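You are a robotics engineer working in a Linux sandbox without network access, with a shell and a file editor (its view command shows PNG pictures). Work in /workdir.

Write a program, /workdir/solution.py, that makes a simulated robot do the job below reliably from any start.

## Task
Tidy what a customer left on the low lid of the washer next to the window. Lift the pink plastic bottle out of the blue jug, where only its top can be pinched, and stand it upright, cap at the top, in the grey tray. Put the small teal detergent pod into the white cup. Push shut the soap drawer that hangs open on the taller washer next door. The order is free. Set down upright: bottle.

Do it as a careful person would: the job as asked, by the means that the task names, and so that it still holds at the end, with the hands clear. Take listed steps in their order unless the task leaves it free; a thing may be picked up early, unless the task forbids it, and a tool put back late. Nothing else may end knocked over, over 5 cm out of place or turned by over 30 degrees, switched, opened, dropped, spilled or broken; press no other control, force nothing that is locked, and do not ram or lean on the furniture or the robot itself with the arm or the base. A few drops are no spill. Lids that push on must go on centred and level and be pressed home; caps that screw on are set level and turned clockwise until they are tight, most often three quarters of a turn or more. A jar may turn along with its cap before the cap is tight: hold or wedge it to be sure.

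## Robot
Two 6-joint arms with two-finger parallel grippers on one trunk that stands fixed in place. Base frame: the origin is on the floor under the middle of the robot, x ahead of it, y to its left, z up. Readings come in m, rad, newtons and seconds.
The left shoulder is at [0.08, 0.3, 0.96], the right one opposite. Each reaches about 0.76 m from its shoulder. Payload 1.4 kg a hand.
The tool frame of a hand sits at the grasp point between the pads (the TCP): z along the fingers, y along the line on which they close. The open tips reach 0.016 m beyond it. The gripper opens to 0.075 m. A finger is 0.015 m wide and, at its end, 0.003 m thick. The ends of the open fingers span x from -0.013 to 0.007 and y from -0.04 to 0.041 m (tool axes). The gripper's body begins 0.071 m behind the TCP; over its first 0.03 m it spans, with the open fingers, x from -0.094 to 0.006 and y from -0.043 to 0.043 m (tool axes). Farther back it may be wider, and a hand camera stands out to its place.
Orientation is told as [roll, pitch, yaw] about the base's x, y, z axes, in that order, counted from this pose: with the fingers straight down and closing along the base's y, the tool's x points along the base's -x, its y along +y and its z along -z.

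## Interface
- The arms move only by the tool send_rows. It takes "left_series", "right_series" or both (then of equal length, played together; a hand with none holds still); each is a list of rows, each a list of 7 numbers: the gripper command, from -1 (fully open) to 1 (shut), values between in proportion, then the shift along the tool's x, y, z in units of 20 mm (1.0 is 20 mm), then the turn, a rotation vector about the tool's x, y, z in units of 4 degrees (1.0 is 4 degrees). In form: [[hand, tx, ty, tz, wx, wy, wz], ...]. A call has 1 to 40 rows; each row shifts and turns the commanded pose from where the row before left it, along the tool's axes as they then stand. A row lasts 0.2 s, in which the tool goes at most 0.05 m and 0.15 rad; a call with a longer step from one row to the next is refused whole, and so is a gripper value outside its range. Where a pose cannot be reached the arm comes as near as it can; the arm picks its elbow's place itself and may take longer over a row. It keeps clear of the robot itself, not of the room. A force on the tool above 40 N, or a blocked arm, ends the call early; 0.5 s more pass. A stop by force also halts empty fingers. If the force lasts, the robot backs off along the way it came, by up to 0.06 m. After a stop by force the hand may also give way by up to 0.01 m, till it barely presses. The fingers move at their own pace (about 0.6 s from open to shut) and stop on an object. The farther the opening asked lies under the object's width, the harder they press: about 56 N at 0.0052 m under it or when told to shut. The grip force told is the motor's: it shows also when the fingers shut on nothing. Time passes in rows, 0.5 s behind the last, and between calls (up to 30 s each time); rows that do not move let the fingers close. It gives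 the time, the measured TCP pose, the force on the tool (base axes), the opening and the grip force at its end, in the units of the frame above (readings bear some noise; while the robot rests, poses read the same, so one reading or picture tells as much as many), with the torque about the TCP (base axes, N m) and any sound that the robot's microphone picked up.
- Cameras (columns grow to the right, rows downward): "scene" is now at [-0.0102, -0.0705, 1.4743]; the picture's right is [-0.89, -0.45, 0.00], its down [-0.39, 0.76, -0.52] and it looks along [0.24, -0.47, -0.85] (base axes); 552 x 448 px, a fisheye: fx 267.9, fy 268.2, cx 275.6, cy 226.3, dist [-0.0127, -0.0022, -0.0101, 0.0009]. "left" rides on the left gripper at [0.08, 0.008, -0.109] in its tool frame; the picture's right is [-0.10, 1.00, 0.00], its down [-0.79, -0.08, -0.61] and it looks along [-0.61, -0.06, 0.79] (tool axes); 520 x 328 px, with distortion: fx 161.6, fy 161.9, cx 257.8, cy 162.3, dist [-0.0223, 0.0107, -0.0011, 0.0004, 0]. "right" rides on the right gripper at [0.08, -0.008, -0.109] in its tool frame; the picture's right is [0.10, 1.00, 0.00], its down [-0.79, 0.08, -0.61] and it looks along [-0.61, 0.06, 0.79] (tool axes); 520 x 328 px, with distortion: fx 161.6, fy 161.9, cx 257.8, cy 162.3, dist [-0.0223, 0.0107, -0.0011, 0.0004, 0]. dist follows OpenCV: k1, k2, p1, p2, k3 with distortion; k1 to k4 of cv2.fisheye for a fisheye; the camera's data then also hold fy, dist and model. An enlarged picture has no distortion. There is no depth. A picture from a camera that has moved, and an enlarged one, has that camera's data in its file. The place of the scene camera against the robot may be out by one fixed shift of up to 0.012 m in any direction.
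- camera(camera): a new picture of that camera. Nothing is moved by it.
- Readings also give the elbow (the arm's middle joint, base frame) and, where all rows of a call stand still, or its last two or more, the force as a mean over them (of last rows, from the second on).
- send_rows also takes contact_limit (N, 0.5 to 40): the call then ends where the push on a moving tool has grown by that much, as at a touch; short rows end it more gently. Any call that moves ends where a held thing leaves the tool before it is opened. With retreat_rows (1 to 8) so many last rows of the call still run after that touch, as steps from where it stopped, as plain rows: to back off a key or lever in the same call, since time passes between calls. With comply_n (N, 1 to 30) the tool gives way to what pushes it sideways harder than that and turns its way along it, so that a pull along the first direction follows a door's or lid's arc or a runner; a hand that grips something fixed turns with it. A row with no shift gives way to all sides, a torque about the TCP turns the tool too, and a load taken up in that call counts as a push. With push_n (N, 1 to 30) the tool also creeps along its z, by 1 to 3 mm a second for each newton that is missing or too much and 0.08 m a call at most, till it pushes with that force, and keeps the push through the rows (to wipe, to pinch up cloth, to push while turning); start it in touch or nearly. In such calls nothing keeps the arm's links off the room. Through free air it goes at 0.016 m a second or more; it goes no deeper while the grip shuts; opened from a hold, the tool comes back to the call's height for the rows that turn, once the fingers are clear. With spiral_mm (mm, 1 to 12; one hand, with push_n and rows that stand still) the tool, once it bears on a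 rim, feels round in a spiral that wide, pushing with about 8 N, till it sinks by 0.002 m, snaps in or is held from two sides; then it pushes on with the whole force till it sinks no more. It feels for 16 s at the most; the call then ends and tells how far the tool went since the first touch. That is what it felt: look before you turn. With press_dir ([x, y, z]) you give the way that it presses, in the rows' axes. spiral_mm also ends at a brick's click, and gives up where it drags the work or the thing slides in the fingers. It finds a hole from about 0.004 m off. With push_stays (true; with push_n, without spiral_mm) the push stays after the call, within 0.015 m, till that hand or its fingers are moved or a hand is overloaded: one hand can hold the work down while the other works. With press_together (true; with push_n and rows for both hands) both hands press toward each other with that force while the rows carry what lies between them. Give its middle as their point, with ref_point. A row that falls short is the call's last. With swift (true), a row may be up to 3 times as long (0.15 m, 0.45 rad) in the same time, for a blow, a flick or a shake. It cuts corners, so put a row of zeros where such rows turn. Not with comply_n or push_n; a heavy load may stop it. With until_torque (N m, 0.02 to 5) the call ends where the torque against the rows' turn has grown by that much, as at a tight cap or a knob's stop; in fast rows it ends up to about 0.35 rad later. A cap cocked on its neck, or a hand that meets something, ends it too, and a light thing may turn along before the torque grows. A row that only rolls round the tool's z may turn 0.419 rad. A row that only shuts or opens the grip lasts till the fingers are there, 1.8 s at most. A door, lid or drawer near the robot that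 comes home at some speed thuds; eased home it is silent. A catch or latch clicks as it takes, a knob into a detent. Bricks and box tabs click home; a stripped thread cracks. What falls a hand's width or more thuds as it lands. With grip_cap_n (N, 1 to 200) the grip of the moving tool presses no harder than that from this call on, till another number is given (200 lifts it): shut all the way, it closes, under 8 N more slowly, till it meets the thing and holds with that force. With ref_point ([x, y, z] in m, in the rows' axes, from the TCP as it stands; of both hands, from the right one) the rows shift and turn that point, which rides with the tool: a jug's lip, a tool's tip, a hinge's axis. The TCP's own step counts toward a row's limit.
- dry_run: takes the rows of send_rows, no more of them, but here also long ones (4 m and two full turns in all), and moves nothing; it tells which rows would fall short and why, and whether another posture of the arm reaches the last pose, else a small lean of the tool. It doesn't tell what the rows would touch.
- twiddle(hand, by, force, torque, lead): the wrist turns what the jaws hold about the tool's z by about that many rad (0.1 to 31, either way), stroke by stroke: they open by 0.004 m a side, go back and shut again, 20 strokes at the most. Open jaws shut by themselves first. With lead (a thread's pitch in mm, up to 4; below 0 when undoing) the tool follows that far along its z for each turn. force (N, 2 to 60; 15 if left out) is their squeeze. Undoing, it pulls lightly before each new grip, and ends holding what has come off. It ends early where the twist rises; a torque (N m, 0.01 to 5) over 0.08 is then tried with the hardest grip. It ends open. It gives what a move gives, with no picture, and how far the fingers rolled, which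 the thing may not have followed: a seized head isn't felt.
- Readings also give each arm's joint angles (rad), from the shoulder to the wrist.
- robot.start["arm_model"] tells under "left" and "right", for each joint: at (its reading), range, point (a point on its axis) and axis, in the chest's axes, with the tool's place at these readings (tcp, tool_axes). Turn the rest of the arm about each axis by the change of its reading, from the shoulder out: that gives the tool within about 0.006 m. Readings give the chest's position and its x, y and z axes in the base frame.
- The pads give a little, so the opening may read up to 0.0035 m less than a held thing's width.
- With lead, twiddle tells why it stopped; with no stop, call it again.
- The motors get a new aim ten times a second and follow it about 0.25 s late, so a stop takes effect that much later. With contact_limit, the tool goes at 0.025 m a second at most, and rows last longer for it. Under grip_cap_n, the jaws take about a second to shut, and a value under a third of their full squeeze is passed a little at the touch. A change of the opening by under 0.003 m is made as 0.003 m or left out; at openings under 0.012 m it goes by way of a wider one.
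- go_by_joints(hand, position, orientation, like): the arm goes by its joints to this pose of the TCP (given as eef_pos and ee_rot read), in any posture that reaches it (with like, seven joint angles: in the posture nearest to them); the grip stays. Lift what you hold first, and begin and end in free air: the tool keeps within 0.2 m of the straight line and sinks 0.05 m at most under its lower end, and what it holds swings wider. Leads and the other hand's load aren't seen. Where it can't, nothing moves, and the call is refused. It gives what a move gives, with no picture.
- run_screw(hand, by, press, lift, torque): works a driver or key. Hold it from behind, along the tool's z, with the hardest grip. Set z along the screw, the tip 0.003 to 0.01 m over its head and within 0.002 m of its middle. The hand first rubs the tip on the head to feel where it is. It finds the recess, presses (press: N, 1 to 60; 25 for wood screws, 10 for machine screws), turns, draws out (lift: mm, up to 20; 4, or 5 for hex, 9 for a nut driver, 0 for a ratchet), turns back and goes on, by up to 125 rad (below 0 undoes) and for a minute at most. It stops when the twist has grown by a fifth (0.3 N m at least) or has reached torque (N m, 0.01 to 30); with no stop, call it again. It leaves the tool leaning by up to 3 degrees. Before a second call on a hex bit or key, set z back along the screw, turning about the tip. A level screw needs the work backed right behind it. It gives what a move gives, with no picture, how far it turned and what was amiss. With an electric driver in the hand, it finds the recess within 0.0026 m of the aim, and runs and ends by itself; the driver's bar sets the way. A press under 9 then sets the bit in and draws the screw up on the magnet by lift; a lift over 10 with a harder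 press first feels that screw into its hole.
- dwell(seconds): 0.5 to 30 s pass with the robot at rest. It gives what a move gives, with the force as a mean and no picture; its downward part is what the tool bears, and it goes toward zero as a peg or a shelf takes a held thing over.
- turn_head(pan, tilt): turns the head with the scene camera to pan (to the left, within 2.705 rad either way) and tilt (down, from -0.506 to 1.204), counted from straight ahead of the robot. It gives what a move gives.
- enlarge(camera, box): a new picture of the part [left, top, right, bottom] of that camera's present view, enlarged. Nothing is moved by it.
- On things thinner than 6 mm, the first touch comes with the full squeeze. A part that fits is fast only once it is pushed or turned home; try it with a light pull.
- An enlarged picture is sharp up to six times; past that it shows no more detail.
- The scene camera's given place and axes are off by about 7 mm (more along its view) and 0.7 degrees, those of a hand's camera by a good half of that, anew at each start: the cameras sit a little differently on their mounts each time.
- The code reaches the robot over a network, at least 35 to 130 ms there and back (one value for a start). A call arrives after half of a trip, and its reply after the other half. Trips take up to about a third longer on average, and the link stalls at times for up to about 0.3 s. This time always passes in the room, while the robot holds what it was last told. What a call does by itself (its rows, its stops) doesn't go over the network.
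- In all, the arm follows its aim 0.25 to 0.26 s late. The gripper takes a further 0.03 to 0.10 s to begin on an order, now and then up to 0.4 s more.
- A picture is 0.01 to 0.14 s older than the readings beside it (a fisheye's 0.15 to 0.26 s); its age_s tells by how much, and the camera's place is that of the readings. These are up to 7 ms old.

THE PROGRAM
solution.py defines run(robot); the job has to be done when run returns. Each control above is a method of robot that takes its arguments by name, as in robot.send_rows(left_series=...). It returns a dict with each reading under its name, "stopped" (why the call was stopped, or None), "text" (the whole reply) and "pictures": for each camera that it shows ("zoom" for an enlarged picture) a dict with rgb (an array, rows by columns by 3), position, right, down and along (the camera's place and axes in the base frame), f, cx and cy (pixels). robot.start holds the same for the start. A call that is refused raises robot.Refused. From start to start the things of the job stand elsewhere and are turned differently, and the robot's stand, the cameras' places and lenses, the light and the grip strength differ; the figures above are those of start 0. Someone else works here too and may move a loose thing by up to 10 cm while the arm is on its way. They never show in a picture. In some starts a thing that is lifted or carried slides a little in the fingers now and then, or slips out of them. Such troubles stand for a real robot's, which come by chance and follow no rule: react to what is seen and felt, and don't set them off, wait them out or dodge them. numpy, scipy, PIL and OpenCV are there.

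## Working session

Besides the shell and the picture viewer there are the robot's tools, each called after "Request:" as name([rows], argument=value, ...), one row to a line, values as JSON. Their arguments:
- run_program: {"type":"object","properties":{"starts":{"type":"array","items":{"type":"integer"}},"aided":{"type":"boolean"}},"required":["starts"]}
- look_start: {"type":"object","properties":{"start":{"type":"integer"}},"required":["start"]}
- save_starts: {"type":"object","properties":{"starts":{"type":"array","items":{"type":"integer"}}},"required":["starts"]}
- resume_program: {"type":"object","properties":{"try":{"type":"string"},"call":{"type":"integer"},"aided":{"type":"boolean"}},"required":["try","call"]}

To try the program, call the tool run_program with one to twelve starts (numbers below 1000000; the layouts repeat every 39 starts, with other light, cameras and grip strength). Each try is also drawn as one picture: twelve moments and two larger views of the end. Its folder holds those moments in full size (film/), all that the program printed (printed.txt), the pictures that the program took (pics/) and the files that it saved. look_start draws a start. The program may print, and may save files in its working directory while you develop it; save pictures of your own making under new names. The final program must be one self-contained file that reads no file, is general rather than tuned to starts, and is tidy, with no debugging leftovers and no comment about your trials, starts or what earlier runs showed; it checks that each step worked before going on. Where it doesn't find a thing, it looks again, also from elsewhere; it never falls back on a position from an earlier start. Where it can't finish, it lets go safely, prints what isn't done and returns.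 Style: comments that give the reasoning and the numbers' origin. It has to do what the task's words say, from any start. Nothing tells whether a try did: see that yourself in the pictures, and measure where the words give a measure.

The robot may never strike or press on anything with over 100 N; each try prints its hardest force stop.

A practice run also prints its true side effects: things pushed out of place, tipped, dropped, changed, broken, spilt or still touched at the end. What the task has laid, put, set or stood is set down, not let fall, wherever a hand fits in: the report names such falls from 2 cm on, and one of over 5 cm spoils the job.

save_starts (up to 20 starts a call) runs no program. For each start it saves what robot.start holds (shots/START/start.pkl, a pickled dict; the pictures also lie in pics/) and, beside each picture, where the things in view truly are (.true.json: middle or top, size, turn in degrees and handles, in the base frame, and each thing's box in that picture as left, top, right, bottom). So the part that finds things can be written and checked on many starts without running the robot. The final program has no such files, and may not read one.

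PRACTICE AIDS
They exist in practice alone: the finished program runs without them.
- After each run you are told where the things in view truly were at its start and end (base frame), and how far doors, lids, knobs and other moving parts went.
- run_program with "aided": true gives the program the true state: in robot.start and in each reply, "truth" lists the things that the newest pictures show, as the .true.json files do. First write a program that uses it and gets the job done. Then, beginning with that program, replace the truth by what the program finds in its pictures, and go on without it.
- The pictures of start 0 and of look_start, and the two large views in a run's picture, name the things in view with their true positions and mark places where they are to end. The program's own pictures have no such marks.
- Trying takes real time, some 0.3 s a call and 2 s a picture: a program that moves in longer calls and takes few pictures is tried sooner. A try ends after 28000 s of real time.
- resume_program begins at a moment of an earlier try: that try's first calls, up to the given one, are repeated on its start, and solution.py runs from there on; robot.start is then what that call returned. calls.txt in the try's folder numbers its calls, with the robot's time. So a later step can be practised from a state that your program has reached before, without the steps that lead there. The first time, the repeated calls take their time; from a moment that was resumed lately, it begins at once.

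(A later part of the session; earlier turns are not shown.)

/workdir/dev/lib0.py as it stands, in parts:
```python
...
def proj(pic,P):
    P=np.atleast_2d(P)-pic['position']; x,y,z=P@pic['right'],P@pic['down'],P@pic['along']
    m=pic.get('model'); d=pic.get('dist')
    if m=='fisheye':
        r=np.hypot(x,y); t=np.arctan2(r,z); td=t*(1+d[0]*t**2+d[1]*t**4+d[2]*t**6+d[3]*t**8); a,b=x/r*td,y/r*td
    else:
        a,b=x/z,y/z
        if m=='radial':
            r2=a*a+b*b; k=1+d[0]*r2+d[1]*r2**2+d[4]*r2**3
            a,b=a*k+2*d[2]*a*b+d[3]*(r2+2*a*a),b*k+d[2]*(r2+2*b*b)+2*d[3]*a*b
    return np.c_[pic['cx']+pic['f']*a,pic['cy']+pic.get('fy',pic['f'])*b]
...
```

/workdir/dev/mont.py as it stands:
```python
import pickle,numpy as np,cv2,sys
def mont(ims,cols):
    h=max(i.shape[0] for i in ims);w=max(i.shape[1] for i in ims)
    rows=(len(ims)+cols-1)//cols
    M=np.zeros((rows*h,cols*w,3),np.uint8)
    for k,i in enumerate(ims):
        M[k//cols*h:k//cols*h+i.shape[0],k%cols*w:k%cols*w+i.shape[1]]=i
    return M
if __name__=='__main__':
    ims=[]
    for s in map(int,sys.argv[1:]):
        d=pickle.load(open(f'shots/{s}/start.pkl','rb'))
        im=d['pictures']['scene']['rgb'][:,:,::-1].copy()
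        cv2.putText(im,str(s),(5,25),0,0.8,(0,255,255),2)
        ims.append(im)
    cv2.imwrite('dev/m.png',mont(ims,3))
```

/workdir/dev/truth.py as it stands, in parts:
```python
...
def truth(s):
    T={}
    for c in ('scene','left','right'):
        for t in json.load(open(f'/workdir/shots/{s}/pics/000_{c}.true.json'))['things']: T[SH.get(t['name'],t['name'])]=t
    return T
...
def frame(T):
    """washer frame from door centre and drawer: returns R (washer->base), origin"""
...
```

Request:
run_program(starts=[11,0,4,33], aided=true)

```text
start 11: the program ran to its end; ended at 37 s after 37 calls; force stops 0; side effects: none; picture: runs/005_start11/film.png
truly, at the start (base frame, m): opened softener bottle middle [0.688, -0.144, 1.008], turned -86.0 degrees; counter catch tray middle [0.714, 0.061, 0.935], turned 23.0 degrees; detergent pod middle [0.719, -0.255, 0.914], turned 178.0 degrees; dosing cup middle [0.711, -0.334, 0.948], turned 159.0 degrees; washer 3 soap drawer middle [0.485, 0.274, 0.794], slid to 0.1 (shut 0.0, open 0.15); washer 3 stop key middle [0.527, 0.404, 0.934], slid to -0.0 (shut 0.0, open 0.003); washer 3 start key middle [0.524, 0.454, 0.934], slid to -0.0 (shut 0.0, open 0.003); washer 4 soap drawer middle [0.632, -0.408, 0.794], slid to 0.0 (shut 0.0, open 0.15); wringer drip jug middle [0.688, -0.144, 0.97], turned -86.0 degrees; washer 4 door middle [0.565, -0.142, 0.572], turned to 0.0 degrees (shut 0.0, open 92.0); lid middle [0.688, -0.144, 1.099], turned -86.0 degrees; washer 3 door middle [0.517, 0.547, 0.572], turned to 0.0 degrees (shut 0.0, open 112.0)
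truly, at the end (base frame, m): opened softener bottle middle [0.688, -0.144, 1.008], turned -86.0 degrees; counter catch tray middle [0.714, 0.061, 0.935], turned 23.0 degrees; detergent pod middle [0.719, -0.255, 0.914], turned 178.0 degrees; dosing cup middle [0.711, -0.334, 0.948], turned 159.0 degrees; washer 3 soap drawer middle [0.485, 0.274, 0.794], slid to 0.1 (shut 0.0, open 0.15); washer 3 stop key middle [0.527, 0.404, 0.934], slid to -0.0 (shut 0.0, open 0.003); washer 3 start key middle [0.524, 0.454, 0.934], slid to -0.0 (shut 0.0, open 0.003); washer 4 soap drawer middle [0.632, -0.408, 0.794], slid to 0.0 (shut 0.0, open 0.15); wringer drip jug middle [0.688, -0.144, 0.97], turned -86.0 degrees; washer 3 rinse key middle [0.514, 0.579, 0.927], slid to -0.0 (shut 0.0, open 0.003); lid middle [0.688, -0.144, 1.099], turned -86.0 degrees
truly, parts that move: washer 3 soap drawer slides from 0 (shut) to 150 (open) mm: 100 at the start, 100 to 100 on the way, 100 at the end; washer 3 stop key slides from 0 (shut) to 3 (open) mm: -0 at the start, -0 to -0 on the way, -0 at the end; washer 3 start key slides from 0 (shut) to 3 (open) mm: -0 at the start, -0 to -0 on the way, -0 at the end; washer 4 soap drawer slides from 0 (shut) to 150 (open) mm: 0 at the start, 0 to 0 on the way, 0 at the end; washer 4 door turns from 0 (shut) to 92 (open) degrees: 0 at the start, 0 to 0 on the way, 0 at the end; washer 3 door turns from 0 (shut) to 112 (open) degrees: 0 at the start, 0 to 0 on the way, 0 at the end; washer 3 hot key slides from 0 (shut) to 3 (open) mm: -0 at the start, -0 to -0 on the way, -0 at the end; washer 3 normal key slides from 0 (shut) to 3 (open) mm: -0 at the start, -0 to -0 on the way, -0 at the end
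.2, -0.3, 2.7] w 0.075 0.2 None
right t 10.8 cmd [ 0.6217 -0.1605  1.1153] err [-0.0021 -0.0019  0.0037] rot [-0.1 -0.6  0.1] F [-7.8, -3.2, -4.8] w 0.075 0.0 None
right t 11.5 cmd [ 0.6217 -0.1605  1.1153] err [-0.0017 -0.0016  0.0028] rot [-0.1 -0.5  0.1] F [-5.5, -2.0, -1.2] w 0.075 0.0 None
right t 12.5 cmd [ 0.6217 -0.1605  1.1153] err [-0.0017 -0.0016  0.0028] rot [-0.1 -0.5  0.1] F [-4.5, -2.0, -1.2] w 0.075 0.1 None
right t 13.8 cmd [ 0.546  -0.1793  1.1329] err [ 0.0034 -0.0004  0.0021] rot [-0.  -0.8  0.2] F [6.7, 0.7, 2.3] w 0.075 0.0 None
right t 14.9 cmd [ 0.546  -0.1793  1.1   ] err [-0.0017 -0.0019  0.0012] rot [-0.1 -0.2  0.1] F [-6.0, -3.6, -4.1] w 0.075 0.1 None
right t 16.9 cmd [ 0.6654 -0.3316  1.1   ] err [-0.0029 -0.0003  0.0037] rot [ 0.1 -0.4 -0.4] F [-10.7, 1.7, -6.2] w 0.075 0.0 None
right t 17.7 cmd [ 0.6654 -0.3316  1.0804] err [-0.0018 -0.0006  0.0025] rot [ 0.2  0.  -0.4] F [2.1, 1.2, 2.9] w 0.075 0.0 None
right t 18.7 cmd [ 0.6654 -0.3316  1.0804] err [-0.0018 -0.0006  0.0025] rot [ 0.2  0.  -0.4] F [1.8, 0.5, 1.7] w 0.075 0.1 None
right t 19.8 cmd [ 0.6654 -0.3316  1.1   ] err [-0.0021  0.0005  0.0049] rot [-0.  -0.7 -0.4] F [-10.5, 1.3, -5.2] w 0.075 0.1 None
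right t 20.9 cmd [ 0.612  -0.2623  1.1   ] err [ 0.0014 -0.0011 -0.0028] rot [-0.4  0.4  0.1] F [8.9, 0.8, 4.1] w 0.075 0.1 None
right t 22.1 cmd [ 0.612  -0.2623  1.0598] err [-0.0015 -0.0005  0.0058] rot [ 0.  -0.6 -0. ] F [-10.1, -0.5, -6.1] w 0.075 0.0 None
right t 23.1 cmd [ 0.612  -0.2623  1.0598] err [-0.0014 -0.0009  0.0067] rot [ 0.1 -0.7 -0.1] F [-1.6, -0.2, -0.8] w 0.075 0.0 None
right t 24.0 cmd [ 0.612  -0.2623  1.1098] err [-0.0015  0.0019 -0.0222] rot [ 0.  -1.3  0.2] F [-3.5, 0.0, -0.3] w 0.075 0.0 None
right t 27.0 cmd [ 0.2994 -0.2836  1.    ] err [ 0.0033  0.     -0.027 ] rot [ 0.1 -1.   0.3] F [2.6, -0.8, 2.3] w 0.075 0.1 None
left t 28.8 cmd [0.3    0.3021 1.1521] err [-0.0004  0.0002 -0.0062] rot [-0.5  1.3  0.3] F [1.3, -3.6, -5.0] w 0.075 0.0 None
left t 31.9 cmd [0.6054 0.1007 1.1521] err [-0.0026  0.0029  0.005 ] rot [ 0.  -0.7 -0.2] F [-8.7, 3.5, -4.5] w 0.075 0.0 None
left t 32.7 cmd [0.6054 0.1007 1.1521] err [-0.0027  0.0029  0.0051] rot [ 0.  -0.7 -0.2] F [-5.0, 2.3, -4.2] w 0.075 0.0 None
left t 33.6 cmd [0.6054 0.1007 1.1521] err [-0.0027  0.0029  0.0051] rot [ 0.  -0.7 -0.2] F [-5.2, 2.8, -3.5] w 0.075 0.0 None
left t 37.0 cmd [0.2854 0.2176 1.    ] err [ 0.0026 -0.0022  0.0022] rot [-0.4 -0.7 -0.2] F [2.5, -0.5, 3.1] w 0.075 0.1 None

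start 0: the program ran to its end; ended at 39 s after 37 calls; force stops 0; side effects: none; picture: runs/005_start0/film.png
truly, at the start (base frame, m): opened softener bottle middle [0.379, -0.652, 1.008], turned -129.0 degrees; counter catch tray middle [0.481, -0.464, 0.935], turned -80.0 degrees; detergent pod middle [0.282, -0.766, 0.914], turned -93.0 degrees; dosing cup middle [0.189, -0.81, 0.948], turned -132.0 degrees; washer 3 soap drawer middle [0.551, -0.168, 0.794], slid to 0.1 (shut 0.0, open 0.15); washer 3 stop key middle [0.671, -0.101, 0.934], slid to -0.0 (shut 0.0, open 0.003); wringer drip jug middle [0.379, -0.652, 0.97], turned -129.0 degrees; washer 4 quick key middle [0.679, -0.548, 0.964], slid to -0.0 (shut 0.0, open 0.003); washer 4 gentle key middle [0.701, -0.522, 0.964], slid to -0.0 (shut 0.0, open 0.003); washer 4 rinse key middle [0.657, -0.574, 0.964], slid to -0.0 (shut 0.0, open 0.003); washer 4 door middle [0.324, -0.525, 0.572], turned to 0.0 degrees (shut 0.0, open 92.0); washer 3 start key middle [0.703, -0.063, 0.934], slid to -0.0 (shut 0.0, open 0.003); washer 4 cold key middle [0.683, -0.551, 0.996], slid to -0.0 (shut 0.0, open 0.003); washer 4 warm key middle [0.705, -0.525, 0.996], slid to -0.0 (shut 0.0, open 0.003); washer 4 hot key middle [0.726, -0.499, 0.996], slid to -0.0 (shut 0.0, open 0.003); lid middle [0.379, -0.652, 1.099], turned -129.0 degrees
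truly, at the end (base frame, m): opened softener bottle middle [0.379, -0.652, 1.008], turned -129.0 degrees; counter catch tray middle [0.481, -0.464, 0.935], turned -80.0 degrees; detergent pod middle [0.282, -0.766, 0.914], turned -93.0 degrees; dosing cup middle [0.189, -0.81, 0.948], turned -132.0 degrees; washer 3 soap drawer middle [0.551, -0.168, 0.794], slid to 0.1 (shut 0.0, open 0.15); wringer drip jug middle [0.379, -0.652, 0.97], turned -129.0 degrees; lid middle [0.379, -0.652, 1.099], turned -129.0 degrees; washer 4 rinse key middle [0.657, -0.574, 0.964], slid to -0.0 (shut 0.0, open 0.003); washer 4 quick key middle [0.679, -0.548, 0.964], slid to -0.0 (shut 0.0, open 0.003); washer 4 cold key middle [0.683, -0.551, 0.996], slid to -0.0 (shut 0.0, open 0.003); washer 4 soap drawer middle [0.192, -0.765, 0.794], slid to 0.0 (shut 0.0, open 0.15); washer 4 gentle key middle [0.701, -0.522, 0.964], slid to -0.0 (shut 0.0, open 0.003); washer 4 warm key middle [0.705, -0.525, 0.996], slid to -0.0 (shut 0.0, open 0.003)
truly, parts that move: washer 3 soap drawer slides from 0 (shut) to 150 (open) mm: 100 at the start, 100 to 100 on the way, 100 at the end; washer 3 stop key slides from 0 (shut) to 3 (open) mm: -0 at the start, -0 to -0 on the way, -0 at the end; washer 4 quick key slides from 0 (shut) to 3 (open) mm: -0 at the start, -0 to -0 on the way, -0 at the end; washer 4 gentle key slides from 0 (shut) to 3 (open) mm: -0 at the start, -0 to -0 on the way, -0 at the end; washer 4 rinse key slides from 0 (shut) to 3 (open) mm: -0 at the start, -0 to -0 on the way, -0 at the end; washer 4 door turns from 0 (shut) to 92 (open) degrees: 0 at the start, 0 to 0 on the way, 0 at the end; washer 3 start key slides from 0 (shut) to 3 (open) mm: -0 at the start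, -0 to -0 on the way, -0 at the end; washer 4 cold key slides from 0 (shut) to 3 (open) mm: -0 at the start, -0 to -0 on the way, -0 at the end
5, -4.4, -4.0] w 0.075 0.0 None
right t 11.9 cmd [ 0.3331 -0.6014  1.1153] err [-0.0025  0.0035 -0.0048] rot [ 0.7  0.5 -0.1] F [-0.1, 3.2, -2.6] w 0.075 0.2 None
right t 12.8 cmd [ 0.3331 -0.6014  1.1153] err [-0.0026  0.0035 -0.0049] rot [ 0.7  0.5 -0.1] F [-1.9, 2.2, -1.2] w 0.075 0.1 None
right t 13.9 cmd [ 0.3331 -0.6014  1.1153] err [-0.0026  0.0035 -0.0049] rot [ 0.7  0.5 -0.1] F [-0.9, 3.7, -2.2] w 0.075 0.0 None
right t 15.5 cmd [ 0.2807 -0.5436  1.1329] err [ 0.0011 -0.0021  0.0035] rot [-0.5 -0.6 -0.1] F [3.4, 0.4, 3.2] w 0.075 0.1 None
right t 17.2 cmd [ 0.2807 -0.5436  1.1   ] err [-0.0006 -0.0018 -0.0005] rot [-0.1  0.   0.2] F [-2.3, -0.9, -1.0] w 0.075 0.0 None
right t 19.7 cmd [ 0.1778 -0.7658  1.1   ] err [ 0.0008  0.003  -0.0029] rot [ 0.5  0.  -0.2] F [-1.5, 5.8, -2.3] w 0.075 0.0 None
right t 20.5 cmd [ 0.1778 -0.7658  1.0804] err [ 0.0012 -0.0002  0.006 ] rot [-0.5 -0.2 -0.3] F [0.6, -1.5, 3.0] w 0.075 0.1 None
right t 21.6 cmd [ 0.1778 -0.7658  1.0804] err [ 0.0012 -0.0002  0.0059] rot [-0.5 -0.2 -0.3] F [0.3, 0.1, 1.2] w 0.075 0.1 None
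right t 23.0 cmd [ 0.1778 -0.7658  1.1   ] err [0.0013 0.0009 0.001 ] rot [-0.3 -0.1 -0.3] F [-0.7, 5.7, -5.2] w 0.075 0.0 None
right t 24.4 cmd [ 0.238  -0.6737  1.1   ] err [ 0.0023 -0.0047  0.0034] rot [-0.6 -0.   0. ] F [1.5, -4.6, 2.8] w 0.075 0.1 None
right t 25.7 cmd [ 0.238  -0.6737  1.0598] err [-0.0008  0.0017  0.0003] rot [-0.3 -0.1 -0.1] F [-3.2, 6.5, -4.7] w 0.075 0.1 None
right t 26.8 cmd [ 0.238  -0.6737  1.0598] err [-0.0006  0.0012  0.0006] rot [-0.3 -0.1 -0.1] F [-1.8, 2.6, -3.1] w 0.075 0.1 None
right t 28.2 cmd [ 0.238  -0.6737  1.1098] err [0.0004 0.0007 0.0008] rot [-0.5 -0.2 -0. ] F [-2.6, 4.0, -3.9] w 0.075 0.0 None
right t 30.2 cmd [ 0.1632 -0.5167  1.    ] err [ 0.0016 -0.0024  0.0025] rot [-0.3 -0.1 -0.2] F [0.2, -2.4, 2.6] w 0.075 0.0 None
right t 32.5 cmd [ 0.1632 -0.5167  1.1521] err [ 0.0011 -0.0005 -0.003 ] rot [ 0.6  0.2 -0. ] F [3.6, 1.1, -3.6] w 0.075 0.1 None
right t 34.8 cmd [ 0.3733 -0.422   1.1521] err [-0.0025  0.0001 -0.0072] rot [0.2 1.1 0.2] F [-2.2, -1.0, -3.1] w 0.075 0.0 None
right t 35.6 cmd [ 0.3733 -0.422   1.1521] err [-0.0022  0.0004 -0.0074] rot [0.1 1.1 0.2] F [-1.9, -0.6, -2.5] w 0.075 0.0 None
right t 36.6 cmd [ 0.3733 -0.422   1.1521] err [-0.0022  0.0004 -0.0074] rot [0.1 1.1 0.2] F [-2.0, -0.1, -2.4] w 0.075 0.1 None
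right t 38.8 cmd [ 0.2836 -0.3871  1.    ] err [ 0.0022 -0.0015  0.004 ] rot [-0.2 -0.9  0.1] F [0.4, 0.2, 2.2] w 0.075 0.0 None

start 4: the program ran to its end; ended at 37 s after 37 calls; force stops 0; side effects: none; picture: runs/005_start4/film.png
truly, at the start (base frame, m): opened softener bottle middle [0.683, -0.226, 1.008], turned -91.0 degrees; counter catch tray middle [0.725, -0.028, 0.935], turned 144.0 degrees; detergent pod middle [0.694, -0.337, 0.914], turned 52.0 degrees; dosing cup middle [0.578, -0.312, 0.948], turned 107.0 degrees; washer 3 soap drawer middle [0.517, 0.266, 0.794], slid to 0.1 (shut 0.0, open 0.15); washer 3 stop key middle [0.57, 0.393, 0.934], slid to -0.0 (shut 0.0, open 0.003); washer 3 start key middle [0.571, 0.443, 0.934], slid to -0.0 (shut 0.0, open 0.003); washer 4 soap drawer middle [0.606, -0.425, 0.794], slid to 0.0 (shut 0.0, open 0.15); wringer drip jug middle [0.683, -0.226, 0.97], turned -91.0 degrees; washer 3 rinse key middle [0.571, 0.568, 0.927], slid to -0.0 (shut 0.0, open 0.003); lid middle [0.683, -0.226, 1.099], turned -91.0 degrees; washer 4 door middle [0.561, -0.154, 0.572], turned to 0.0 degrees (shut 0.0, open 92.0); washer 3 door middle [0.572, 0.536, 0.572], turned to 0.0 degrees (shut 0.0, open 112.0)
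truly, at the end (base frame, m): opened softener bottle middle [0.683, -0.226, 1.008], turned -91.0 degrees; counter catch tray middle [0.725, -0.028, 0.935], turned 144.0 degrees; detergent pod middle [0.694, -0.337, 0.914], turned 52.0 degrees; dosing cup middle [0.578, -0.312, 0.948], turned 107.0 degrees; washer 3 soap drawer middle [0.517, 0.266, 0.794], slid to 0.1 (shut 0.0, open 0.15); washer 3 stop key middle [0.57, 0.393, 0.934], slid to -0.0 (shut 0.0, open 0.003); washer 4 soap drawer middle [0.606, -0.425, 0.794], slid to 0.0 (shut 0.0, open 0.15); washer 3 start key middle [0.571, 0.443, 0.934], slid to -0.0 (shut 0.0, open 0.003); wringer drip jug middle [0.683, -0.226, 0.97], turned -91.0 degrees; lid middle [0.683, -0.226, 1.099], turned -91.0 degrees
truly, parts that move: washer 3 soap drawer slides from 0 (shut) to 150 (open) mm: 100 at the start, 100 to 100 on the way, 100 at the end; washer 3 stop key slides from 0 (shut) to 3 (open) mm: -0 at the start, -0 to -0 on the way, -0 at the end; washer 3 start key slides from 0 (shut) to 3 (open) mm: -0 at the start, -0 to -0 on the way, -0 at the end; washer 4 soap drawer slides from 0 (shut) to 150 (open) mm: 0 at the start, 0 to 0 on the way, 0 at the end; washer 3 rinse key slides from 0 (shut) to 3 (open) mm: -0 at the start, -0 to -0 on the way, -0 at the end; washer 4 door turns from 0 (shut) to 92 (open) degrees: 0 at the start, 0 to 0 on the way, 0 at the end; washer 3 door turns from 0 (shut) to 112 (open) degrees: 0 at the start, 0 to 0 on the way, 0 at the end; washer 3 cold key slides from 0 (shut) to 3 (open) mm: -0 at the start, -0 to -0 on the way, -0 at the end
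w 0.0749 0.0 None
right t 10.7 cmd [ 0.6152 -0.2341  1.1153] err [-0.0009 -0.0015  0.0025] rot [-0.4 -0.5  0.4] F [-7.7, 0.1, -3.4] w 0.0749 0.0 None
right t 11.5 cmd [ 0.6152 -0.2341  1.1153] err [-0.001  -0.0011  0.0026] rot [-0.4 -0.5  0.4] F [-5.7, -0.7, -2.5] w 0.0749 0.0 None
right t 12.5 cmd [ 0.6152 -0.2341  1.1153] err [-0.001  -0.0011  0.0026] rot [-0.4 -0.5  0.4] F [-5.6, -0.2, -2.2] w 0.0749 0.0 None
right t 13.8 cmd [ 0.5377 -0.2433  1.1329] err [ 0.004  -0.0002  0.0025] rot [-0.4 -0.6  0.3] F [4.3, 0.6, 1.2] w 0.0749 0.0 None
right t 15.0 cmd [ 0.5377 -0.2433  1.1   ] err [-0.0008 -0.0014  0.0009] rot [-0.3 -0.3  0.3] F [-7.3, -1.1, -5.1] w 0.0749 0.1 None
right t 16.2 cmd [ 0.5324 -0.3109  1.1   ] err [ 0.0012  0.001  -0.0022] rot [ 0.1  0.5 -0.1] F [4.2, 0.1, 2.5] w 0.0749 0.1 None
right t 17.0 cmd [ 0.5324 -0.3109  1.0804] err [ 0.0006  0.001  -0.0018] rot [ 0.1  0.7 -0.1] F [3.7, -0.2, 2.3] w 0.0749 0.0 None
right t 17.9 cmd [ 0.5324 -0.3109  1.0804] err [ 0.0006  0.001  -0.0018] rot [ 0.1  0.7 -0.1] F [2.6, -0.2, 2.1] w 0.0749 0.1 None
right t 18.9 cmd [ 0.5324 -0.3109  1.1   ] err [-0.0007 -0.0004  0.0045] rot [-0.3 -0.7  0.2] F [-5.5, -0.9, -3.5] w 0.0749 0.0 None
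right t 20.1 cmd [ 0.5919 -0.331   1.1   ] err [-0.0013  0.0024  0.0039] rot [-0.  -0.5 -0.2] F [-7.1, 1.7, -4.3] w 0.0749 0.0 None
right t 21.2 cmd [ 0.5919 -0.331   1.0598] err [-0.0007  0.0014  0.0034] rot [-0.2 -0.6 -0.3] F [-9.5, 1.1, -5.4] w 0.0749 0.2 None
right t 22.2 cmd [ 0.5919 -0.331   1.0598] err [-0.0007  0.0014  0.0035] rot [-0.2 -0.6 -0.1] F [-6.1, 1.7, -4.2] w 0.0749 0.2 None
right t 23.4 cmd [ 0.5919 -0.331   1.1098] err [-0.0009  0.001  -0.0024] rot [-0.2 -0.8 -0.2] F [-5.6, -0.1, -2.0] w 0.0749 0.0 None
right t 26.2 cmd [ 0.2996 -0.314   1.    ] err [ 0.0044 -0.0004 -0.0056] rot [-0.3 -0.6  0.2] F [2.0, -2.3, 1.7] w 0.0749 0.2 None
left t 28.1 cmd [0.3    0.3007 1.1521] err [-0.0023  0.0001 -0.0048] rot [-0.4  0.8  0.4] F [0.3, -4.4, -5.0] w 0.0749 0.0 None
left t 31.7 cmd [0.6213 0.0231 1.1521] err [-0.0025  0.0023  0.0034] rot [-0.1 -0.4 -0.3] F [-7.8, 5.6, -4.6] w 0.0749 0.0 None
left t 32.5 cmd [0.6213 0.0231 1.1521] err [-0.0017  0.0019  0.0043] rot [-0.2 -0.5 -0.3] F [-6.5, 2.7, -4.8] w 0.0749 0.1 None
left t 33.5 cmd [0.6213 0.0231 1.1521] err [-0.0017  0.0019  0.0043] rot [-0.2 -0.5 -0.3] F [-7.1, 3.9, -3.1] w 0.0749 0.0 None
left t 37.1 cmd [0.2752 0.1938 1.    ] err [0.004  0.0008 0.0038] rot [-0.  -0.6 -0.1] F [2.0, -0.3, 2.2] w 0.0749 0.1 None

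start 33: the program ran to its end; ended at 40 s after 37 calls; force stops 0; side effects: none; picture: runs/005_start33/film.png
truly, at the start (base frame, m): opened softener bottle middle [0.76, 0.012, 1.008], turned -84.0 degrees; counter catch tray middle [0.706, 0.177, 0.935], turned 110.0 degrees; detergent pod middle [0.615, -0.069, 0.914], turned 112.0 degrees; dosing cup middle [0.659, -0.227, 0.948], turned 29.0 degrees; washer 3 soap drawer middle [0.489, 0.321, 0.794], slid to 0.1 (shut 0.0, open 0.15); washer 3 stop key middle [0.526, 0.453, 0.934], slid to -0.0 (shut 0.0, open 0.003); washer 3 start key middle [0.52, 0.503, 0.934], slid to -0.0 (shut 0.0, open 0.003); washer 4 soap drawer middle [0.666, -0.354, 0.794], slid to 0.0 (shut 0.0, open 0.15); washer 4 door middle [0.587, -0.091, 0.572], turned to 0.0 degrees (shut 0.0, open 92.0); washer 3 door middle [0.51, 0.595, 0.572], turned to 0.0 degrees (shut 0.0, open 112.0)
truly, at the end (base frame, m): opened softener bottle middle [0.76, 0.012, 1.008], turned -84.0 degrees; counter catch tray middle [0.706, 0.177, 0.935], turned 110.0 degrees; detergent pod middle [0.615, -0.069, 0.914], turned 112.0 degrees; dosing cup middle [0.659, -0.227, 0.948], turned 29.0 degrees; washer 3 soap drawer middle [0.489, 0.321, 0.794], slid to 0.1 (shut 0.0, open 0.15); washer 3 start key middle [0.52, 0.503, 0.934], slid to -0.0 (shut 0.0, open 0.003)
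truly, parts that move: washer 3 soap drawer slides from 0 (shut) to 150 (open) mm: 100 at the start, 100 to 100 on the way, 100 at the end; washer 3 stop key slides from 0 (shut) to 3 (open) mm: -0 at the start, -0 to -0 on the way, -0 at the end; washer 3 start key slides from 0 (shut) to 3 (open) mm: -0 at the start, -0 to -0 on the way, -0 at the end; washer 4 soap drawer slides from 0 (shut) to 150 (open) mm: 0 at the start, 0 to 0 on the way, 0 at the end; washer 4 door turns from 0 (shut) to 92 (open) degrees: 0 at the start, 0 to 0 on the way, 0 at the end; washer 3 door turns from 0 (shut) to 112 (open) degrees: 0 at the start, 0 to 0 on the way, 0 at the end; washer 3 cold key slides from 0 (shut) to 3 (open) mm: -0 at the start, -0 to -0 on the way, -0 at the end; washer 3 quick key slides from 0 (shut) to 3 (open) mm: -0 at the start, -0 to -0 on the way, -0 at the end
3.7] w 0.0751 0.2 None
right t 12.6 cmd [ 0.6839 -0.0219  1.1153] err [-0.0009  0.      0.0038] rot [ 0.  -0.6  0.3] F [-13.4, -7.6, -5.9] w 0.0751 0.0 None
right t 13.4 cmd [ 0.6839 -0.0219  1.1153] err [-0.001   0.0003  0.0046] rot [ 0.1 -0.7  0.3] F [-8.2, -4.1, -3.3] w 0.0751 0.0 None
right t 14.4 cmd [ 0.6839 -0.0219  1.1153] err [-0.001   0.0003  0.0046] rot [ 0.1 -0.7  0.3] F [-7.5, -4.8, -2.8] w 0.0751 0.0 None
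right t 15.9 cmd [ 0.6126 -0.0537  1.1329] err [ 0.0024  0.0009 -0.0051] rot [-0.4  0.2  0.2] F [8.0, 3.2, 3.7] w 0.0751 0.0 None
right t 17.2 cmd [ 0.6126 -0.0537  1.1   ] err [ 0.0001 -0.0016  0.0028] rot [ 0.3 -0.7  0.2] F [-9.9, -6.2, -6.2] w 0.0751 0.1 None
right t 19.1 cmd [ 0.6137 -0.2325  1.1   ] err [ 0.0023 -0.0001 -0.0083] rot [ 0.2  0.8 -0.3] F [0.2, 0.3, 0.1] w 0.0751 0.0 None
right t 19.9 cmd [ 0.6137 -0.2325  1.0804] err [ 0.0012  0.     -0.0057] rot [ 0.2  0.6 -0.4] F [8.6, 1.0, 3.0] w 0.0751 0.1 None
right t 20.9 cmd [ 0.6137 -0.2325  1.0804] err [ 0.0012 -0.0001 -0.0061] rot [ 0.2  0.6 -0.4] F [5.1, 0.7, 2.0] w 0.0751 0.0 None
right t 22.4 cmd [ 0.6137 -0.2325  1.1   ] err [-0.0013  0.0008  0.0007] rot [ 0.2 -0.3 -0.3] F [-3.5, 0.6, -0.9] w 0.0751 0.0 None
right t 24.2 cmd [ 0.5206 -0.1083  1.1   ] err [ 0.0011 -0.0017 -0.0039] rot [-0.3  0.5  0.4] F [6.0, 2.0, 3.1] w 0.0751 0.0 None
right t 25.5 cmd [ 0.5206 -0.1083  1.0598] err [-0.0008 -0.002   0.0007] rot [ 0.  -0.4 -0.1] F [-5.9, -3.4, -4.8] w 0.0751 0.2 None
right t 26.5 cmd [ 0.5206 -0.1083  1.0598] err [-0.0008 -0.002   0.0008] rot [ 0.  -0.4 -0.1] F [-4.9, -2.6, -2.9] w 0.0751 0.0 None
right t 27.8 cmd [ 0.5206 -0.1083  1.1098] err [ 0.0016 -0.0011  0.0049] rot [ 0.3 -0.9  0. ] F [1.8, 0.2, 1.6] w 0.0751 0.1 None
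right t 30.4 cmd [ 0.2816 -0.2078  1.    ] err [0.0032 0.0014 0.0018] rot [ 0.3 -0.7  0.1] F [0.6, 1.4, 3.4] w 0.0751 0.1 None
left t 32.2 cmd [0.3    0.3022 1.1521] err [-0.0014 -0.0004 -0.0032] rot [-0.3  1.3  0.1] F [1.0, -2.8, -4.3] w 0.0751 0.0 None
left t 35.0 cmd [0.5924 0.1986 1.1521] err [-0.0014 -0.0002  0.0016] rot [-0.1 -0.6 -0.1] F [-7.1, 1.5, -4.8] w 0.0751 0.1 None
left t 35.9 cmd [0.5924 0.1986 1.1521] err [-0.0014 -0.0002  0.0017] rot [-0.1 -0.6 -0.1] F [-5.2, 1.5, -3.4] w 0.0751 0.1 None
left t 36.9 cmd [0.5924 0.1986 1.1521] err [-0.0014 -0.0002  0.0017] rot [-0.1 -0.6 -0.1] F [-5.3, 2.1, -3.3] w 0.0751 0.1 None
left t 40.2 cmd [0.2958 0.2551 1.    ] err [ 0.0022 -0.0011  0.003 ] rot [-0.2 -0.5 -0.2] F [2.6, -2.8, 3.5] w 0.0751 0.1 None
```

```bash
cd /workdir; cat > dev/show.py <<'E'
import pickle,sys,cv2
from mont import mont
ims=[]
for s in (11,4,33):
    out=pickle.load(open(f'/workdir/runs/005_start{s}/out.pkl','rb'))
    for o in out:
        if o['tag'].split('_')[0] in('bottle','cup','pod'):
            im=o['pic']['rgb'][:,:,::-1].copy(); cv2.putText(im,f"{s} {o['tag']}",(3,14),0,0.45,(0,255,255),1); ims.append(im)
cv2.imwrite('/workdir/dev/m.png',mont(ims,3))
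E
python3 dev/show.py
```

```text
(no output)
```

View /workdir/dev/m.png

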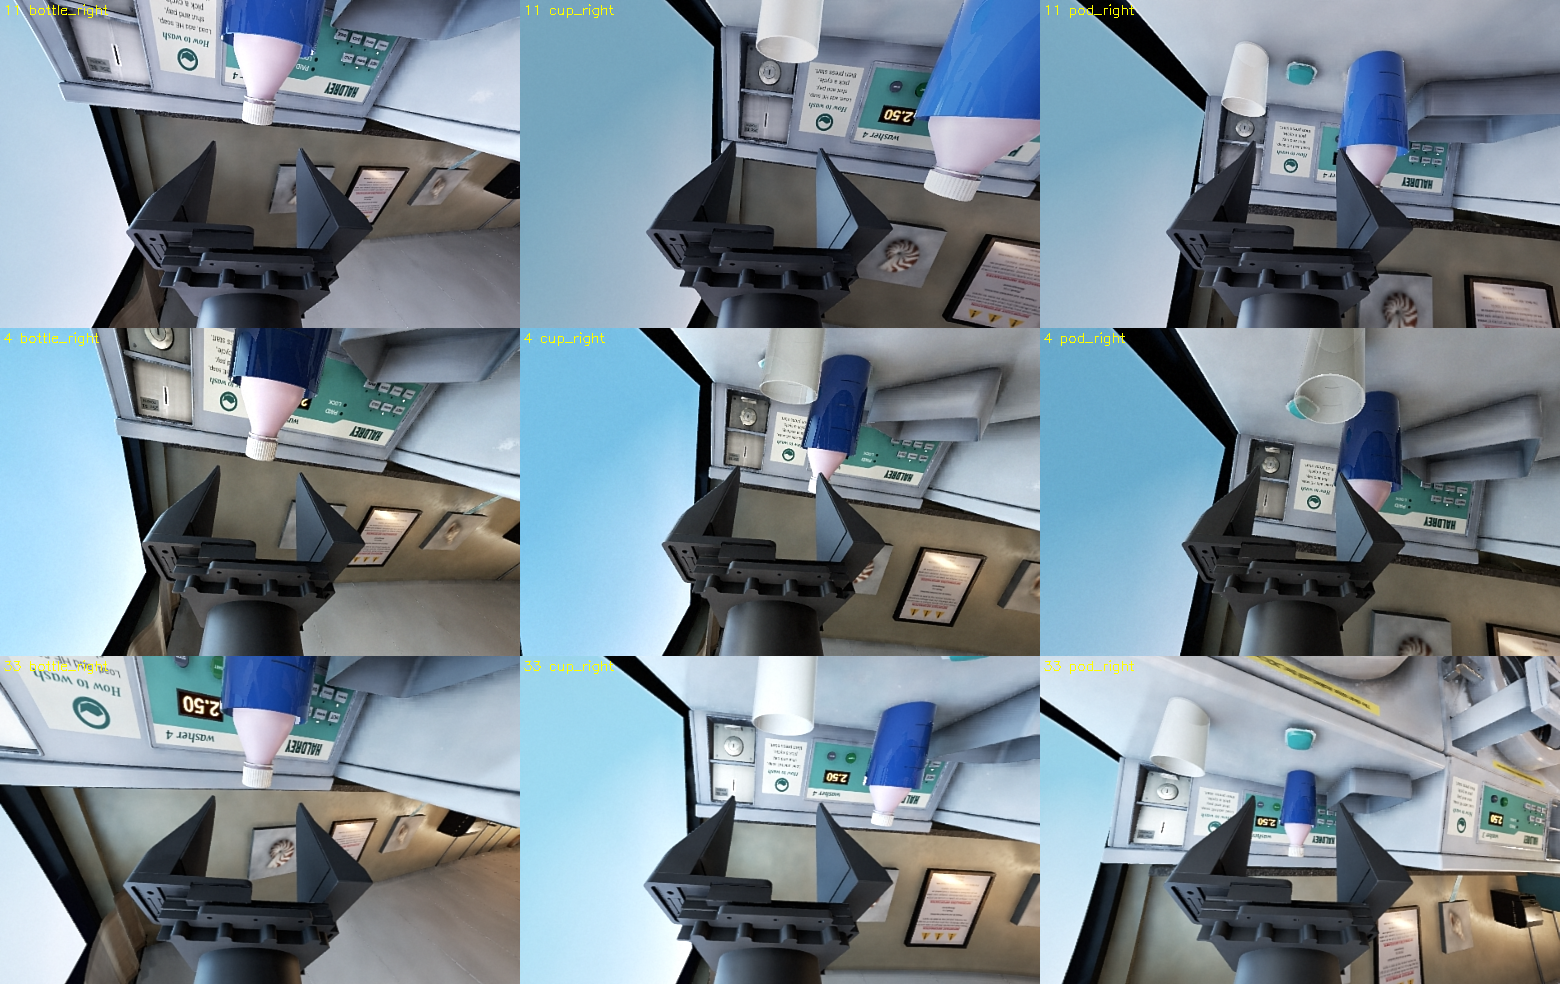

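```bash
cd /workdir; cat > dev/dat.py <<'E'
import pickle,sys,cv2,glob,numpy as np
from lib0 import proj
from truth import frame
from mont import mont
def load(pat='/workdir/runs/005_start*/out.pkl'):
    D={}
    for f in sorted(glob.glob(pat)):
        s=int(f.split('start')[-1].split('/')[0]); out=pickle.load(open(f,'rb')); T=out[-1]['T']
        Rw,o=frame(T); D[s]=dict(T=T,Rw=Rw,o=o,pics={},rd={})
        for e in out:
            p=dict(e['pic']); p['position']=Rw.T@(p['position']-o)
            for k in('right','down','along'): p[k]=Rw.T@p[k]
            D[s]['pics'][e['tag']]=p; D[s]['rd'][e['tag']]=e['last']
        D[s]['W']={n:Rw.T@(np.array(t['centre'])-o) for n,t in T.items()}
    return D
def rect(pic,O,ex,ey,xr,yr,res,grid=0.05):
    xs=np.arange(xr[0],xr[1],res*np.sign(xr[1]-xr[0])); ys=np.arange(yr[0],yr[1],res*np.sign(yr[1]-yr[0]))
    X,Y=np.meshgrid(xs,ys); P=np.array(O)+X[...,None]*np.array(ex)+Y[...,None]*np.array(ey)
    uv=proj(pic,P.reshape(-1,3)).reshape(*X.shape,2).astype(np.float32)
    im=cv2.remap(pic['rgb'][:,:,::-1].copy(),uv[...,0],uv[...,1],cv2.INTER_CUBIC)
    if grid:
        for g in np.arange(-2,2,grid):
            i=np.argmin(abs(xs-g))
            if abs(xs[i]-g)<res: cv2.line(im,(i,0),(i,8),(0,0,255),1); cv2.putText(im,'%.2f'%g,(i-15,20),0,.35,(0,0,255),1)
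            i=np.argmin(abs(ys-g))
            if abs(ys[i]-g)<res: cv2.line(im,(0,i),(8,i),(0,0,255),1); cv2.putText(im,'%.2f'%g,(10,i+4),0,.35,(0,0,255),1)
    return im
E
cat > dev/t1.py <<'E'
from dat import *
from truth import truth
import collections
acc=collections.defaultdict(list)
for s in range(39):
    T=truth(s)
    if 'door' not in T: continue
    Rw,o=frame(T)
    for n,t in T.items():
        if 'washer' in n or n=='drawer': acc[n].append(np.r_[Rw.T@(np.array(t['centre'])-o),Rw.T@(np.array(t['handles'][0])-o)])
for n in sorted(acc): print(n,len(acc[n]),np.mean(acc[n],0).round(4))
D=load(); d=D[11]; P=d['pics']
a=rect(P['lid'],[0.295-0.162*0.964,0,0],[0,1,0],[0.162,0,1],(0.4,-0.4),(1.16,0.88),0.0006)
b=rect(P['lid'],[0,0,0.905],[0,1,0],[1,0,0],(0.4,-0.4),(0.34,-0.06),0.0006)
c=rect(P['drawer'],[0.005-0.162*0.927,0,0],[0,1,0],[0.162,0,1],(0.9,0.1),(1.12,0.85),0.0006)
cv2.imwrite('/workdir/dev/m.png',np.vstack([a,b,c[:,:a.shape[1]]]))
E
cd dev; python3 t1.py
```

```text
drawer 37 [-0.0509  0.4199  0.794  -0.132   0.4193  0.81  ]
washer 3 cold key 14 [0.0041 0.7564 0.959  0.0015 0.7565 0.96  ]
washer 3 door 21 [-0.0002  0.6901  0.572  -0.078   0.8722  0.572 ]
washer 3 gentle key 15 [-0.0012  0.7904  0.927  -0.0035  0.7903  0.927 ]
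washer 3 hot key 4 [0.0039 0.8244 0.959  0.0011 0.8243 0.96  ]
washer 3 normal key 9 [-0.001   0.8243  0.927  -0.0035  0.8243  0.927 ]
washer 3 quick key 18 [-0.0011  0.7563  0.927  -0.0035  0.7563  0.927 ]
washer 3 rinse key 25 [-0.001   0.7222  0.927  -0.0035  0.7223  0.927 ]
washer 3 start key 31 [ 0.0002  0.5973  0.934  -0.0023  0.5973  0.934 ]
washer 3 stop key 28 [ 0.0003  0.5472  0.934  -0.0023  0.5473  0.934 ]
washer 3 warm key 10 [0.004  0.7903 0.959  0.0016 0.7904 0.96  ]
washer 4 cold key 1 [0.294  0.2076 0.996  0.2918 0.2071 0.997 ]
washer 4 gentle key 1 [0.2895 0.2415 0.964  0.2867 0.2417 0.964 ]
washer 4 hot key 1 [0.2943 0.2751 0.996  0.2915 0.2754 0.997 ]
washer 4 normal key 1 [0.2897 0.2748 0.964  0.2866 0.2741 0.964 ]
washer 4 quick key 1 [0.289  0.2074 0.964  0.2869 0.2069 0.964 ]
washer 4 rinse key 1 [0.2885 0.1733 0.964  0.2871 0.1735 0.964 ]
washer 4 soap drawer 36 [ 0.0492 -0.2702  0.794  -0.0318 -0.2706  0.81  ]
washer 4 warm key 1 [0.2945 0.2417 0.996  0.2924 0.2412 0.997 ]
```

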